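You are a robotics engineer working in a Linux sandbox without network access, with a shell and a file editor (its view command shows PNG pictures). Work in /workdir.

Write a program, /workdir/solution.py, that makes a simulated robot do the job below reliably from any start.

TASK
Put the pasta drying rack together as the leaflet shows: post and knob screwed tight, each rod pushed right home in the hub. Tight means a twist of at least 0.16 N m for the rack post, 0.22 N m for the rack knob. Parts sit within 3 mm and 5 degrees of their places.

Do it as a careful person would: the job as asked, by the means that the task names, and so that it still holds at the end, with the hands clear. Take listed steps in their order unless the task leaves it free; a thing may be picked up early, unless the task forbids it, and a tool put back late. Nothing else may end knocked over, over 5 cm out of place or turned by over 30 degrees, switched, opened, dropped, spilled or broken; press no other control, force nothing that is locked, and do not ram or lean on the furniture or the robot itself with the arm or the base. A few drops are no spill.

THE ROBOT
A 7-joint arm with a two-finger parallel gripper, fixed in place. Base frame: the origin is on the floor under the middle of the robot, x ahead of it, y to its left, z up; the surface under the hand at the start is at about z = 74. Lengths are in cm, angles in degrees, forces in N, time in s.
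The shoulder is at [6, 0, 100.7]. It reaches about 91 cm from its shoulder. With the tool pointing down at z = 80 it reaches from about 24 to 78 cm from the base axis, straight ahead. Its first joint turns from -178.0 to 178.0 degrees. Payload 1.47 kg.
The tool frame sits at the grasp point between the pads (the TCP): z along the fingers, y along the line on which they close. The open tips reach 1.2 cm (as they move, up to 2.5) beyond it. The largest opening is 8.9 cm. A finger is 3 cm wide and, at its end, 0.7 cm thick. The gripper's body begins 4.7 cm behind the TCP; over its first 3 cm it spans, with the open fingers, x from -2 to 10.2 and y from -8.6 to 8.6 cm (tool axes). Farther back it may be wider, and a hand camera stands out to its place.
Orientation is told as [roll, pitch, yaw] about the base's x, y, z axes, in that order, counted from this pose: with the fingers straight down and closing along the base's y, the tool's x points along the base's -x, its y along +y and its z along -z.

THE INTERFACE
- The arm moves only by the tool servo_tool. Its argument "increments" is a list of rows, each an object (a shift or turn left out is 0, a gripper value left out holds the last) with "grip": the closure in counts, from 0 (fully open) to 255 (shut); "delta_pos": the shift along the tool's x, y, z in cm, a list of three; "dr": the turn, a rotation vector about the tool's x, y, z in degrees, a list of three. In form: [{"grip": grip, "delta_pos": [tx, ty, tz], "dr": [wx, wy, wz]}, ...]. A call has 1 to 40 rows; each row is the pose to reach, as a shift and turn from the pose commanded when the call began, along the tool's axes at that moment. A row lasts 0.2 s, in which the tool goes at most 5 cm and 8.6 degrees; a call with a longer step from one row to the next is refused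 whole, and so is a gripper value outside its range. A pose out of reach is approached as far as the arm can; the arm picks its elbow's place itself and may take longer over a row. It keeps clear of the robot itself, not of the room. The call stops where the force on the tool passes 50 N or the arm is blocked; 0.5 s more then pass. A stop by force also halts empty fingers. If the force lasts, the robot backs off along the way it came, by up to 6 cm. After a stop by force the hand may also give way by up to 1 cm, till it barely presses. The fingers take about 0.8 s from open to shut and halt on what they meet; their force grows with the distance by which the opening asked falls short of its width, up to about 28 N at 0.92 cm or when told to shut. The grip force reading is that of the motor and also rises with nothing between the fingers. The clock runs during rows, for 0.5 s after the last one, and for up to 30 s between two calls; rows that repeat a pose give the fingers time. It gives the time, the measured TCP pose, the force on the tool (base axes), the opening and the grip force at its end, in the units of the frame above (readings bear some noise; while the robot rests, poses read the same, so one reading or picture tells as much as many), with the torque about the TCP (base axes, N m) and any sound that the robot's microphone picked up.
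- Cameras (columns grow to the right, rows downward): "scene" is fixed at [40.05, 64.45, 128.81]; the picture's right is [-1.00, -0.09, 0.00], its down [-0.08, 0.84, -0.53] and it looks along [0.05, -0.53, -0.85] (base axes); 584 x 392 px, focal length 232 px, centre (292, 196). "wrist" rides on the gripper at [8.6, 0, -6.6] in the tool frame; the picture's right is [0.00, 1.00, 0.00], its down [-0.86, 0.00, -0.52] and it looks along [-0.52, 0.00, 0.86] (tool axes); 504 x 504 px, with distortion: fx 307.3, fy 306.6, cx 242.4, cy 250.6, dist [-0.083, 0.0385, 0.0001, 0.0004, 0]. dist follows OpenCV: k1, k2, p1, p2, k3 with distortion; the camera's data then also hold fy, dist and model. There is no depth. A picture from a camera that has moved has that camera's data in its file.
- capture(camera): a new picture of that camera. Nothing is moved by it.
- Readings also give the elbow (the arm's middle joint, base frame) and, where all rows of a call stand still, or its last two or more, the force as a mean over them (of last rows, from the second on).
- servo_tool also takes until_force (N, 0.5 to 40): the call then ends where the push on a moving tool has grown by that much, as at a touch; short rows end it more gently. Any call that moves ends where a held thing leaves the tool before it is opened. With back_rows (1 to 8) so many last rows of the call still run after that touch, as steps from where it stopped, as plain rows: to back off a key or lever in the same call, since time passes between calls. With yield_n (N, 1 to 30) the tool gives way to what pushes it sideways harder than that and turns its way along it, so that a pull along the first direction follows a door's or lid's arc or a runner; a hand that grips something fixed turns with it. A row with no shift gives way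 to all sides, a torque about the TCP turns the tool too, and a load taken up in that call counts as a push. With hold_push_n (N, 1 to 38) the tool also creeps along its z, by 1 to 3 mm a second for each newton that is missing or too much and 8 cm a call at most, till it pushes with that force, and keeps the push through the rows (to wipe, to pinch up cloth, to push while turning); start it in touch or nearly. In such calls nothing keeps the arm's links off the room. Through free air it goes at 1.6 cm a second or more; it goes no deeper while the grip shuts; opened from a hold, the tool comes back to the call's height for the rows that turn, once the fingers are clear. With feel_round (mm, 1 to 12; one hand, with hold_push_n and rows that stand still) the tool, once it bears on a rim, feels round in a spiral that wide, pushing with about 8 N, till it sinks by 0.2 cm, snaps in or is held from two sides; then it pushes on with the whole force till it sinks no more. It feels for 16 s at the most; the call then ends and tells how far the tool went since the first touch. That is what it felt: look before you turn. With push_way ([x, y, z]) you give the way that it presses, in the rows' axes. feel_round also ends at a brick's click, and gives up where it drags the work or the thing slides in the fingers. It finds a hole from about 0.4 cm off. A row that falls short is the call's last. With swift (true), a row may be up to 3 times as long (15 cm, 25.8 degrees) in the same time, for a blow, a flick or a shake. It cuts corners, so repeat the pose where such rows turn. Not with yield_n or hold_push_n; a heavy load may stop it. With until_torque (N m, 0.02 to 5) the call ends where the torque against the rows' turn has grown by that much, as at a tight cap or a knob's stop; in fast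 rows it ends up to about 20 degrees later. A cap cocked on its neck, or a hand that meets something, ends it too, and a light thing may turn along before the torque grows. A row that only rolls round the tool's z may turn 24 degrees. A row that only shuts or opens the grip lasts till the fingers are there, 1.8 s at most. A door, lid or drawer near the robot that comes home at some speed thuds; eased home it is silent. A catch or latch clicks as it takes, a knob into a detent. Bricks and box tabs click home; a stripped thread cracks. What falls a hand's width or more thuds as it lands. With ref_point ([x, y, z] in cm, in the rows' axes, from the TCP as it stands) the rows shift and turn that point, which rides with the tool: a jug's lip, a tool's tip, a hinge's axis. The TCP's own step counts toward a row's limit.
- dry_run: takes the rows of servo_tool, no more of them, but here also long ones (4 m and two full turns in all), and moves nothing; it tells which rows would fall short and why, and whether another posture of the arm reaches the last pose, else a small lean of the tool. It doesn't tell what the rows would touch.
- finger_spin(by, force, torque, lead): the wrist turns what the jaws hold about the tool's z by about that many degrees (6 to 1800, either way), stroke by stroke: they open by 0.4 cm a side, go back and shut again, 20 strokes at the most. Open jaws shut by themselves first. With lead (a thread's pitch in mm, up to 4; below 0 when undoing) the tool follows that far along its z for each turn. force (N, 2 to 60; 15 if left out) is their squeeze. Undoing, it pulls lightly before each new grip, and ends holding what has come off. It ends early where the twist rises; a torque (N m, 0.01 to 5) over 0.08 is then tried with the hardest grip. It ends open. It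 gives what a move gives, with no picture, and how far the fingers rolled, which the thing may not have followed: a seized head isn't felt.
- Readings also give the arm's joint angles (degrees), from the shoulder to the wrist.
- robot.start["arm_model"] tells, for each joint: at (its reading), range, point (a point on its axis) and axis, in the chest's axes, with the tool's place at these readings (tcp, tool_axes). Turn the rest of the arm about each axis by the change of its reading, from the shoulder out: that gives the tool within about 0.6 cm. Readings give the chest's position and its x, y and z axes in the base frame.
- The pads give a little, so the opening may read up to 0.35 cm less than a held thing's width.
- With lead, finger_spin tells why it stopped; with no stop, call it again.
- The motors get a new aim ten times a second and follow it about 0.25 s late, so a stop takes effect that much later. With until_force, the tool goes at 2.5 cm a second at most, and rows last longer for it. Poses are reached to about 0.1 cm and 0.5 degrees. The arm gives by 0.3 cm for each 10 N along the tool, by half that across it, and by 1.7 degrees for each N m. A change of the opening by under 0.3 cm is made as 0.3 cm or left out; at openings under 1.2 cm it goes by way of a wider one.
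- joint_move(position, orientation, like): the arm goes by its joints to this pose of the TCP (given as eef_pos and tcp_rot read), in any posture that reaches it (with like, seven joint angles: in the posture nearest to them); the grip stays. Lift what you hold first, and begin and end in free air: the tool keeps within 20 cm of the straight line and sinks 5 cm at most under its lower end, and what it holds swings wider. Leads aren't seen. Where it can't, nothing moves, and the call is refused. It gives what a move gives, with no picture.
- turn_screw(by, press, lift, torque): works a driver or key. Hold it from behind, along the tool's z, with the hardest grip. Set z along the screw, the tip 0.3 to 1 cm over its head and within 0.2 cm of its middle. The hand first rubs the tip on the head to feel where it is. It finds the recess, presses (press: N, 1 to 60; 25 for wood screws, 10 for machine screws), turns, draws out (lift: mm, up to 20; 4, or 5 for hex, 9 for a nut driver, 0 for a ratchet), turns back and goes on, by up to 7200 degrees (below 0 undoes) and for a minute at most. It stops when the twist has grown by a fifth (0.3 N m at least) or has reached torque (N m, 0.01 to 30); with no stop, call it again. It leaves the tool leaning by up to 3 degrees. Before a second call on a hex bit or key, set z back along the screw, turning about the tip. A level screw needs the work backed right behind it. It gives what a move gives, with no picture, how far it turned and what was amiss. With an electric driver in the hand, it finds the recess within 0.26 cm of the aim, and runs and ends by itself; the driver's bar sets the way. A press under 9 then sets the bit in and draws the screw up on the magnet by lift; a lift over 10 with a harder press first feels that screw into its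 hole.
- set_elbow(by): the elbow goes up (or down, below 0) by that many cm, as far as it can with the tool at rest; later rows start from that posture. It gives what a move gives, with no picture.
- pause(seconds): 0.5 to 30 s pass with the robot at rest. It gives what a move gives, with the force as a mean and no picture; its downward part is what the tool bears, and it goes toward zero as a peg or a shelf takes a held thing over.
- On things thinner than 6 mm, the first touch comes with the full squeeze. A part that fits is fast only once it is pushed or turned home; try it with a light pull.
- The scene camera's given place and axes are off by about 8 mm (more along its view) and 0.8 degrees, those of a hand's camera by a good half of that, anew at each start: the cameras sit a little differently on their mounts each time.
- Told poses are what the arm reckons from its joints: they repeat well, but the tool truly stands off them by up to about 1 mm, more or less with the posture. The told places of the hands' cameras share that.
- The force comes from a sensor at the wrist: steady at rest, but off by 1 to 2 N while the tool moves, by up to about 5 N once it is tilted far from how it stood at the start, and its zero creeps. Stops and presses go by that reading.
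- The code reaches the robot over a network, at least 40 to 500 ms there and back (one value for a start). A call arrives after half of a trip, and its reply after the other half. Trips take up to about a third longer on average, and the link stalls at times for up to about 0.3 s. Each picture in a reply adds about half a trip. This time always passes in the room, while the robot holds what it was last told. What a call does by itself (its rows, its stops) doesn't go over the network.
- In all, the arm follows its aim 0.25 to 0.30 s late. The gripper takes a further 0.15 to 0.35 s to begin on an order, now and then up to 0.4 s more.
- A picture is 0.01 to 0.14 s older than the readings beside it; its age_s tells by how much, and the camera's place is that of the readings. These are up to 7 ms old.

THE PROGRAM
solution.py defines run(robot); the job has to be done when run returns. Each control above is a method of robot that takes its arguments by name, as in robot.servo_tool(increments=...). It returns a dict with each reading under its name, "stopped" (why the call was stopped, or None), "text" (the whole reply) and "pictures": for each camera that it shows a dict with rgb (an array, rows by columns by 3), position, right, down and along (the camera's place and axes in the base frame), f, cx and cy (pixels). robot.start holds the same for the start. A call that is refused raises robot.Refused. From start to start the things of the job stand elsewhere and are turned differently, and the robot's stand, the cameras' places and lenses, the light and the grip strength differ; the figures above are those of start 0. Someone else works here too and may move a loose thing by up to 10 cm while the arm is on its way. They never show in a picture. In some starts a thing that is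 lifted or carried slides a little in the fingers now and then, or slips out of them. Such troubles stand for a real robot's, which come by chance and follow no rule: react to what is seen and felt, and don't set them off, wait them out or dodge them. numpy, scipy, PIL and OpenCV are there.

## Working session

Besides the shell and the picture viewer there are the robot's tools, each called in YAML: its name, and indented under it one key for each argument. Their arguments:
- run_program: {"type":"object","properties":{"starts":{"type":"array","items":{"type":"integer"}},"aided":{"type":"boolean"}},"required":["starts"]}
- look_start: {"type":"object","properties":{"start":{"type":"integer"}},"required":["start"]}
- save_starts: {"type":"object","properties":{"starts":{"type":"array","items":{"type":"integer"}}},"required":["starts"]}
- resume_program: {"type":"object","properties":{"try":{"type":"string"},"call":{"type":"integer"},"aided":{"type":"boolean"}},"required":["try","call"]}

Start 0 reads:
time_s: 0.0
eef_pos: [31.47, 34.77, 105.29]
tcp_rot: [0.0, 0.0, 0.1]
contact_force: [0.0, 0.0, 0.0]
wrist_torque: [0.0, 0.0, 0.0]
finger_gap: 8.88
finger_force: 0.1
joint angles: [53.6, -9.4, 0.1, 112.9, 0.0, 76.5, -126.3]
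elbow: [6.2, 0.29, 130.5]
chest position: [0.01, -0.01, 100.68]
chest axes: [[1.0, 0.0004, 0.0], [-0.0004, 1.0, 0.0], [0.0, 0.0, 1.0]]
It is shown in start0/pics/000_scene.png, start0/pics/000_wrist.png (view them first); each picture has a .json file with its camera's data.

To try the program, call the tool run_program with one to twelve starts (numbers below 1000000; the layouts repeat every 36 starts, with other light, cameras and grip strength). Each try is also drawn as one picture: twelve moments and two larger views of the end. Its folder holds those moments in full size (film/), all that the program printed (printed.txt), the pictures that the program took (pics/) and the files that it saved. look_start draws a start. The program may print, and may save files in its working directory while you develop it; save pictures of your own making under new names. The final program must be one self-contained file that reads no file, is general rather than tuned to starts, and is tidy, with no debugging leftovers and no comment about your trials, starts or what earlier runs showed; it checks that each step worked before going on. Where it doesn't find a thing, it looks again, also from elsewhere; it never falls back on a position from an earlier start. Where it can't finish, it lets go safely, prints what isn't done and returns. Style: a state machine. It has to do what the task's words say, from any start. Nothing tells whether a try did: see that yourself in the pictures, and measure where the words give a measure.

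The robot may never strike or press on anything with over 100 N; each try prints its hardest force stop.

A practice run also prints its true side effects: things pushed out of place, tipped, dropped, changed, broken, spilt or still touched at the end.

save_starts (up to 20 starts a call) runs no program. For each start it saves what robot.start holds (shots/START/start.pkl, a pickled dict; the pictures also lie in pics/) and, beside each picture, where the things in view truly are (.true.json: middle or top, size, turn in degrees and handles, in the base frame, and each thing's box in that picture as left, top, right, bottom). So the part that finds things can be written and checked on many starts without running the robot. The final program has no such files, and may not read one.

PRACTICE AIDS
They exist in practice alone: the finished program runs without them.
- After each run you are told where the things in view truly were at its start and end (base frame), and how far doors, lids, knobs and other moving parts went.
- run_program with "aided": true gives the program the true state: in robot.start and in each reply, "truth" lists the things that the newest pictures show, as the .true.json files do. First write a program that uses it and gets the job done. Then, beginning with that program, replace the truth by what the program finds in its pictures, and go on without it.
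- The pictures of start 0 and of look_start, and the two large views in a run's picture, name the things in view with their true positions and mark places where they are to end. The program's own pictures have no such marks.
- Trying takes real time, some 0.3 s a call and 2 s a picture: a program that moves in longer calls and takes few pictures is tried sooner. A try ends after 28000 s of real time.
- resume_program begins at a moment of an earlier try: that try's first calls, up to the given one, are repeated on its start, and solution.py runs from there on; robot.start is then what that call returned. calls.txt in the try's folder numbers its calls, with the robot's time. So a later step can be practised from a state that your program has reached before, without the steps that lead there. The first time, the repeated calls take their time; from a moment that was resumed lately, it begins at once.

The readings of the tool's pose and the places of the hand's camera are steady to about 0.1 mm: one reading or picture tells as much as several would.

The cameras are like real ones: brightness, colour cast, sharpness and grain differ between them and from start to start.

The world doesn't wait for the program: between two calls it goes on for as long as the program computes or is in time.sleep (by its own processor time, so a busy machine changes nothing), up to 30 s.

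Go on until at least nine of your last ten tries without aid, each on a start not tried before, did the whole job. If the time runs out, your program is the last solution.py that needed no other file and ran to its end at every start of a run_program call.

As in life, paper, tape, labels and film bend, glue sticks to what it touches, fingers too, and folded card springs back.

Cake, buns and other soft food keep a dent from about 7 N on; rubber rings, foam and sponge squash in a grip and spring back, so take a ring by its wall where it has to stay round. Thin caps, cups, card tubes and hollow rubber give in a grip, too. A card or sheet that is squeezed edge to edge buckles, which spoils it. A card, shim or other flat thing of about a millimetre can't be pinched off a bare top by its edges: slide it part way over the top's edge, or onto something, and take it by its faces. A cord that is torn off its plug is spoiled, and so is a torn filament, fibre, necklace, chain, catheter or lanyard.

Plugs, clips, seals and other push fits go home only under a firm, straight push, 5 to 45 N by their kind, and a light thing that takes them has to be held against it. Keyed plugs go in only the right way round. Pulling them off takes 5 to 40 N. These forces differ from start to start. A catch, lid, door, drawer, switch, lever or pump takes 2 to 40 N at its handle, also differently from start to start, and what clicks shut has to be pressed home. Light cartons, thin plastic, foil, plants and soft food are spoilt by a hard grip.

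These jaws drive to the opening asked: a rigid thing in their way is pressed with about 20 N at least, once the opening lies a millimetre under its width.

```bash
cd /workdir && ls -laR . | head -50 && cat start0/pics/*.json; nproc; python3 -V
```

```text
.:
total 16
drwxr-xr-x  4 agent agent 4096 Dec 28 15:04 .
drwxr-xr-x 22 root  root  4096 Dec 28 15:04 ..
drwxr-xr-x  2 agent agent 4096 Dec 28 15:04 pics
drwxr-xr-x  3 agent agent 4096 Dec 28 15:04 start0

./pics:
total 8
drwxr-xr-x 2 agent agent 4096 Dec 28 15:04 .
drwxr-xr-x 4 agent agent 4096 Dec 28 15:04 ..

./start0:
total 12
drwxr-xr-x 3 agent agent 4096 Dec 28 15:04 .
drwxr-xr-x 4 agent agent 4096 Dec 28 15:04 ..
drwxr-xr-x 2 agent agent 4096 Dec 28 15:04 pics

./start0/pics:
total 772
drwxr-xr-x 2 agent agent   4096 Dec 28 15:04 .
drwxr-xr-x 3 agent agent   4096 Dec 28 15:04 ..
-rw-r--r-- 1 agent agent    196 Jan  1  1970 000_scene.json
-rw-r--r-- 1 agent agent 385145 Jan  1  1970 000_scene.png
-rw-r--r-- 1 agent agent    269 Jan  1  1970 000_wrist.json
-rw-r--r-- 1 agent agent 382202 Jan  1  1970 000_wrist.png
{"position": [40.05, 64.45, 128.81], "right": [-0.9957, -0.0923, 0.0], "down": [-0.0782, 0.8436, -0.5312], "along": [0.049, -0.5289, -0.8473], "f": 231.9, "cx": 292.0, "cy": 196.0, "age_s": 0.031}{"position": [22.84, 34.82, 111.84], "right": [-0.0031, 1.0, -0.0016], "down": [0.856, 0.0034, 0.5169], "along": [0.5169, 0.0003, -0.856], "f": 307.3, "cx": 242.4, "cy": 250.6, "fy": 306.6, "dist": [-0.083, 0.0385, 0.0001, 0.0004, 0], "model": "radial", "age_s": 0.032}2
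Python 3.13.15
```

View /workdir/start0/pics/000_scene.png

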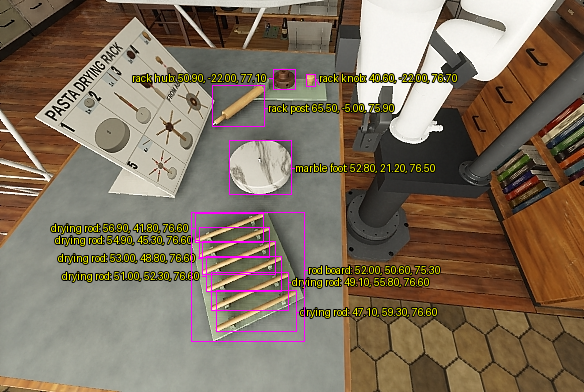

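View /workdir/start0/pics/000_wrist.png

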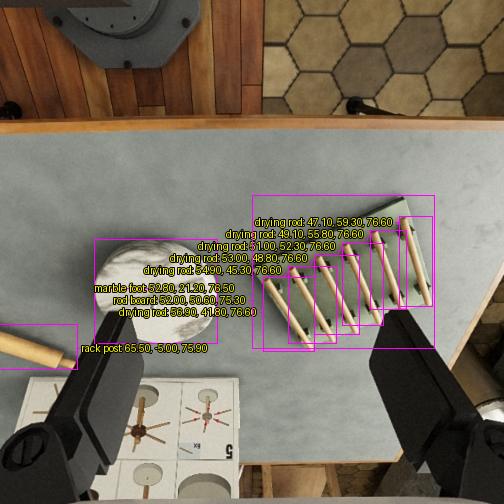

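save_starts:
  starts: [0,1,2,3,4,5,6,7,8,9,10,11,12,13,14,15,16,17,18,19]

```text
shots/0: start.pkl, pics/000_scene.true.json, pics/000_wrist.true.json
shots/1: start.pkl, pics/000_scene.true.json, pics/000_wrist.true.json
shots/2: start.pkl, pics/000_scene.true.json, pics/000_wrist.true.json
shots/3: start.pkl, pics/000_scene.true.json, pics/000_wrist.true.json
shots/4: start.pkl, pics/000_scene.true.json, pics/000_wrist.true.json
shots/5: start.pkl, pics/000_scene.true.json, pics/000_wrist.true.json
shots/6: start.pkl, pics/000_scene.true.json, pics/000_wrist.true.json
shots/7: start.pkl, pics/000_scene.true.json, pics/000_wrist.true.json
shots/8: start.pkl, pics/000_scene.true.json, pics/000_wrist.true.json
shots/9: start.pkl, pics/000_scene.true.json, pics/000_wrist.true.json
shots/10: start.pkl, pics/000_scene.true.json, pics/000_wrist.true.json
shots/11: start.pkl, pics/000_scene.true.json, pics/000_wrist.true.json
shots/12: start.pkl, pics/000_scene.true.json, pics/000_wrist.true.json
shots/13: start.pkl, pics/000_scene.true.json, pics/000_wrist.true.json
shots/14: start.pkl, pics/000_scene.true.json, pics/000_wrist.true.json
shots/15: start.pkl, pics/000_scene.true.json, pics/000_wrist.true.json
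shots/16: start.pkl, pics/000_scene.true.json, pics/000_wrist.true.json
shots/17: start.pkl, pics/000_scene.true.json, pics/000_wrist.true.json
shots/18: start.pkl, pics/000_scene.true.json, pics/000_wrist.true.json
shots/19: start.pkl, pics/000_scene.true.json, pics/000_wrist.true.json
```

look_start:
  start: 1

```text
time_s: 0.0
eef_pos: [45.78, -7.18, 99.49]
tcp_rot: [0.1, -0.1, 0.2]
contact_force: [0.0, 0.0, 0.0]
wrist_torque: [0.0, 0.0, 0.0]
finger_gap: 8.89
finger_force: 0.2
joint angles: [-97.2, -50.2, 64.8, 123.0, 44.2, 85.7, 132.2]
elbow: [13.3, 20.29, 121.21]
chest position: [-0.01, 0.01, 100.7]
chest axes: [[1.0, 0.0004, 0.0], [-0.0004, 1.0, 0.0], [0.0, 0.0, 1.0]]
pictures: runs/002_start1/pics/000_scene.png, runs/002_start1/pics/000_wrist.png
```

```bash
cd /workdir && ls -R shots/0 runs && cat shots/0/pics/000_scene.true.json && python3 -c "
import pickle
s=pickle.load(open('shots/0/start.pkl','rb'))
for k,v in s.items():
    if k!='pictures': print(k, repr(v))
for k,v in s['pictures'].items():
    print(k,{a:(b if a!='rgb' else b.shape) for a,b in v.items()})
"
```

```text
runs:
002_start1

runs/002_start1:
pics

runs/002_start1/pics:
000_scene.json
000_scene.png
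000_wrist.json
000_wrist.png

shots/0:
pics
start.pkl

shots/0/pics:
000_scene.json
000_scene.png
000_scene.true.json
000_wrist.json
000_wrist.png
000_wrist.true.json
{"time_s": 0.0, "things": [{"name": "marble foot", "centre": [52.8, 21.2, 76.5], "size": [18.0, 18.0, 5.0], "yaw": -163.0, "tilt": 0, "foot_top_z": [74.0, 79.0], "box": [229, 140, 291, 194]}, {"name": "rack hub", "centre": [50.9, -22.0, 77.1], "size": [8.4, 8.4, 4.4], "yaw": -126.0, "tilt": 0, "foot_top_z": [74.9, 79.3], "box": [273, 69, 295, 89]}, {"name": "drying rod", "centre": [47.1, 59.3, 76.6], "size": [1.0, 1.0, 17.0], "yaw": 119.0, "tilt": 90, "foot_top_z": [76.0, 77.2], "box": [216, 290, 296, 331]}, {"name": "drying rod", "centre": [49.1, 55.8, 76.6], "size": [1.0, 1.0, 17.0], "yaw": 119.0, "tilt": 90, "foot_top_z": [76.0, 77.2], "box": [211, 272, 288, 310]}, {"name": "drying rod", "centre": [51.0, 52.3, 76.6], "size": [1.0, 1.0, 17.0], "yaw": 119.0, "tilt": 90, "foot_top_z": [76.0, 77.2], "box": [206, 256, 281, 291]}, {"name": "drying rod", "centre": [53.0, 48.8, 76.6], "size": [1.0, 1.0, 17.0], "yaw": 119.0, "tilt": 90, "foot_top_z": [76.0, 77.2], "box": [202, 241, 275, 274]}, {"name": "drying rod", "centre": [54.9, 45.3, 76.6], "size": [1.0, 1.0, 17.0], "yaw": 119.0, "tilt": 90, "foot_top_z": [76.0, 77.2], "box": [199, 227, 269, 257]}, {"name": "drying rod", "centre": [56.9, 41.8, 76.6], "size": [1.0, 1.0, 17.0], "yaw": 119.0, "tilt": 90, "foot_top_z": [76.0, 77.2], "box": [195, 213, 263, 242]}, {"name": "rack post", "centre": [65.5, -5.0, 75.9], "size": [3.0, 3.0, 23.6], "yaw": 55.0, "tilt": 94, "foot_top_z": [73.6, 78.2], "box": [212, 85, 264, 126]}, {"name": "rack knob", "centre": [40.6, -22.0, 76.7], "size": [3.4, 3.4, 3.6], "yaw": 129.0, "tilt": 0, "foot_top_z": [74.9, 78.5], "box": [306, 74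, 315, 86]}, {"name": "rod board", "centre": [52.0, 50.6, 75.3], "size": [23.0, 20.0, 2.6], "yaw": -61.0, "tilt": 0, "foot_top_z": [74.0, 76.6], "box": [191, 212, 304, 341]}]}stopped None
text 'time_s: 0.0\neef_pos: [31.47, 34.77, 105.29]\ntcp_rot: [0.0, 0.0, 0.1]\ncontact_force: [0.0, 0.0, 0.0]\nwrist_torque: [0.0, 0.0, 0.0]\nfinger_gap: 8.88\nfinger_force: 0.1\njoint angles: [53.6, -9.4, 0.1, 112.9, 0.0, 76.5, -126.3]\nelbow: [6.2, 0.29, 130.5]\nchest position: [0.01, -0.01, 100.68]\nchest axes: [[1.0, 0.0004, 0.0], [-0.0004, 1.0, 0.0], [0.0, 0.0, 1.0]]'
time_s 0.0
eef_pos [31.47, 34.77, 105.29]
tcp_rot [0.0, 0.0, 0.1]
contact_force [0.0, 0.0, 0.0]
wrist_torque [0.0, 0.0, 0.0]
finger_gap 8.88
finger_force 0.1
joint angles [53.6, -9.4, 0.1, 112.9, 0.0, 76.5, -126.3]
elbow [6.2, 0.29, 130.5]
chest position [0.01, -0.01, 100.68]
chest axes [[1.0, 0.0004, 0.0], [-0.0004, 1.0, 0.0], [0.0, 0.0, 1.0]]
arm_model {'at': [53.64, -9.38, 0.12, 112.94, -0.01, 76.46, -126.29], 'range': [[-175.0, 175.0], [-116.0, 118.0], [-175.0, 175.0], [-3.0, 181.0], [-175.0, 175.0], [-95.0, 178.0], [-175.0, 175.0]], 'point': [[6.0, 0.0, 0.0], [6.0, 0.0, 0.0], [3.17, -3.85, 28.91], [6.23, 0.33, 29.76], [26.98, 28.65, 29.27], [26.98, 28.65, 29.27], [31.48, 34.78, 19.57]], 'axis': [[0.0, 0.0, 1.0], [-0.8053, 0.5928, 0.0], [-0.0967, -0.1313, 0.9866], [-0.8066, 0.5911, -0.0004], [0.5747, 0.7841, -0.2344], [-0.8066, 0.5911, -0.0005], [0.0002, -0.0006, -1.0]], 'slides': [False, False, False, False, False, False, False], 'tcp': [31.48, 34.77, 4.59], 'tool_axes': [[-1.0, -0.0011, -0.0002], [-0.0011, 1.0, -0.0006], [0.0002, -0.0006, -1.0]]}
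scene {'position': array([ 40.05,  64.45, 128.81]), 'right': array([-0.9957, -0.0923,  0.    ]), 'down': array([-0.0782,  0.8436, -0.5312]), 'along': array([ 0.049 , -0.5289, -0.8473]), 'f': 231.9, 'cx': 292.0, 'cy': 196.0, 'age_s': 0.031, 'rgb': (392, 584, 3)}
wrist {'position': array([ 22.84,  34.82, 111.84]), 'right': array([-0.0031,  1.    , -0.0016]), 'down': array([0.856 , 0.0034, 0.5169]), 'along': array([ 5.169e-01,  3.000e-04, -8.560e-01]), 'f': 307.3, 'cx': 242.4, 'cy': 250.6, 'fy': 306.6, 'dist': array([-0.083 ,  0.0385,  0.0001,  0.0004,  0.    ]), 'model': 'radial', 'age_s': 0.032, 'rgb': (504, 504, 3)}
```

View /workdir/runs/002_start1/pics/000_scene.png

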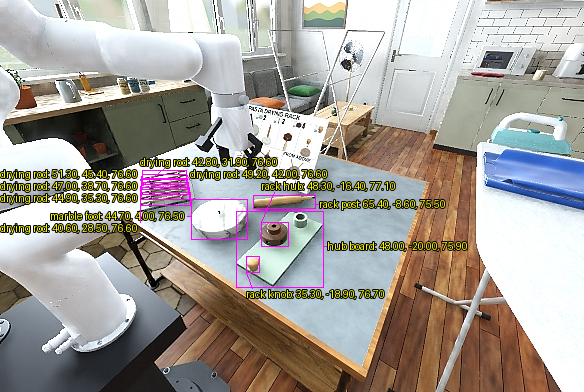

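View /workdir/runs/002_start1/pics/000_wrist.png

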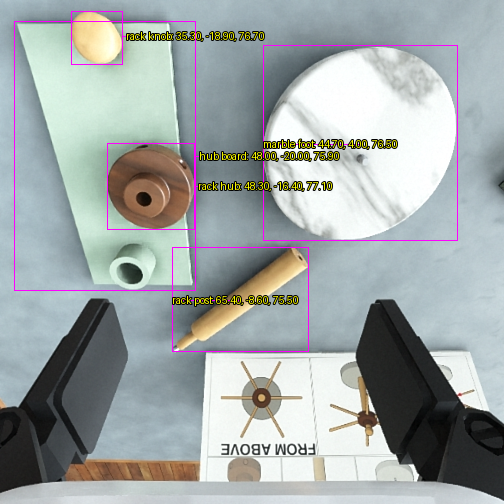

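save_starts:
  starts: [20,21,22,23,24,25,26,27,28,29,30,31,32,33,34,35]

```text
shots/20: start.pkl, pics/000_scene.true.json, pics/000_wrist.true.json
shots/21: start.pkl, pics/000_scene.true.json, pics/000_wrist.true.json
shots/22: start.pkl, pics/000_scene.true.json, pics/000_wrist.true.json
shots/23: start.pkl, pics/000_scene.true.json, pics/000_wrist.true.json
shots/24: start.pkl, pics/000_scene.true.json, pics/000_wrist.true.json
shots/25: start.pkl, pics/000_scene.true.json, pics/000_wrist.true.json
shots/26: start.pkl, pics/000_scene.true.json, pics/000_wrist.true.json
shots/27: start.pkl, pics/000_scene.true.json, pics/000_wrist.true.json
shots/28: start.pkl, pics/000_scene.true.json, pics/000_wrist.true.json
shots/29: start.pkl, pics/000_scene.true.json, pics/000_wrist.true.json
shots/30: start.pkl, pics/000_scene.true.json, pics/000_wrist.true.json
shots/31: start.pkl, pics/000_scene.true.json, pics/000_wrist.true.json
shots/32: start.pkl, pics/000_scene.true.json, pics/000_wrist.true.json
shots/33: start.pkl, pics/000_scene.true.json, pics/000_wrist.true.json
shots/34: start.pkl, pics/000_scene.true.json, pics/000_wrist.true.json
shots/35: start.pkl, pics/000_scene.true.json, pics/000_wrist.true.json
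```

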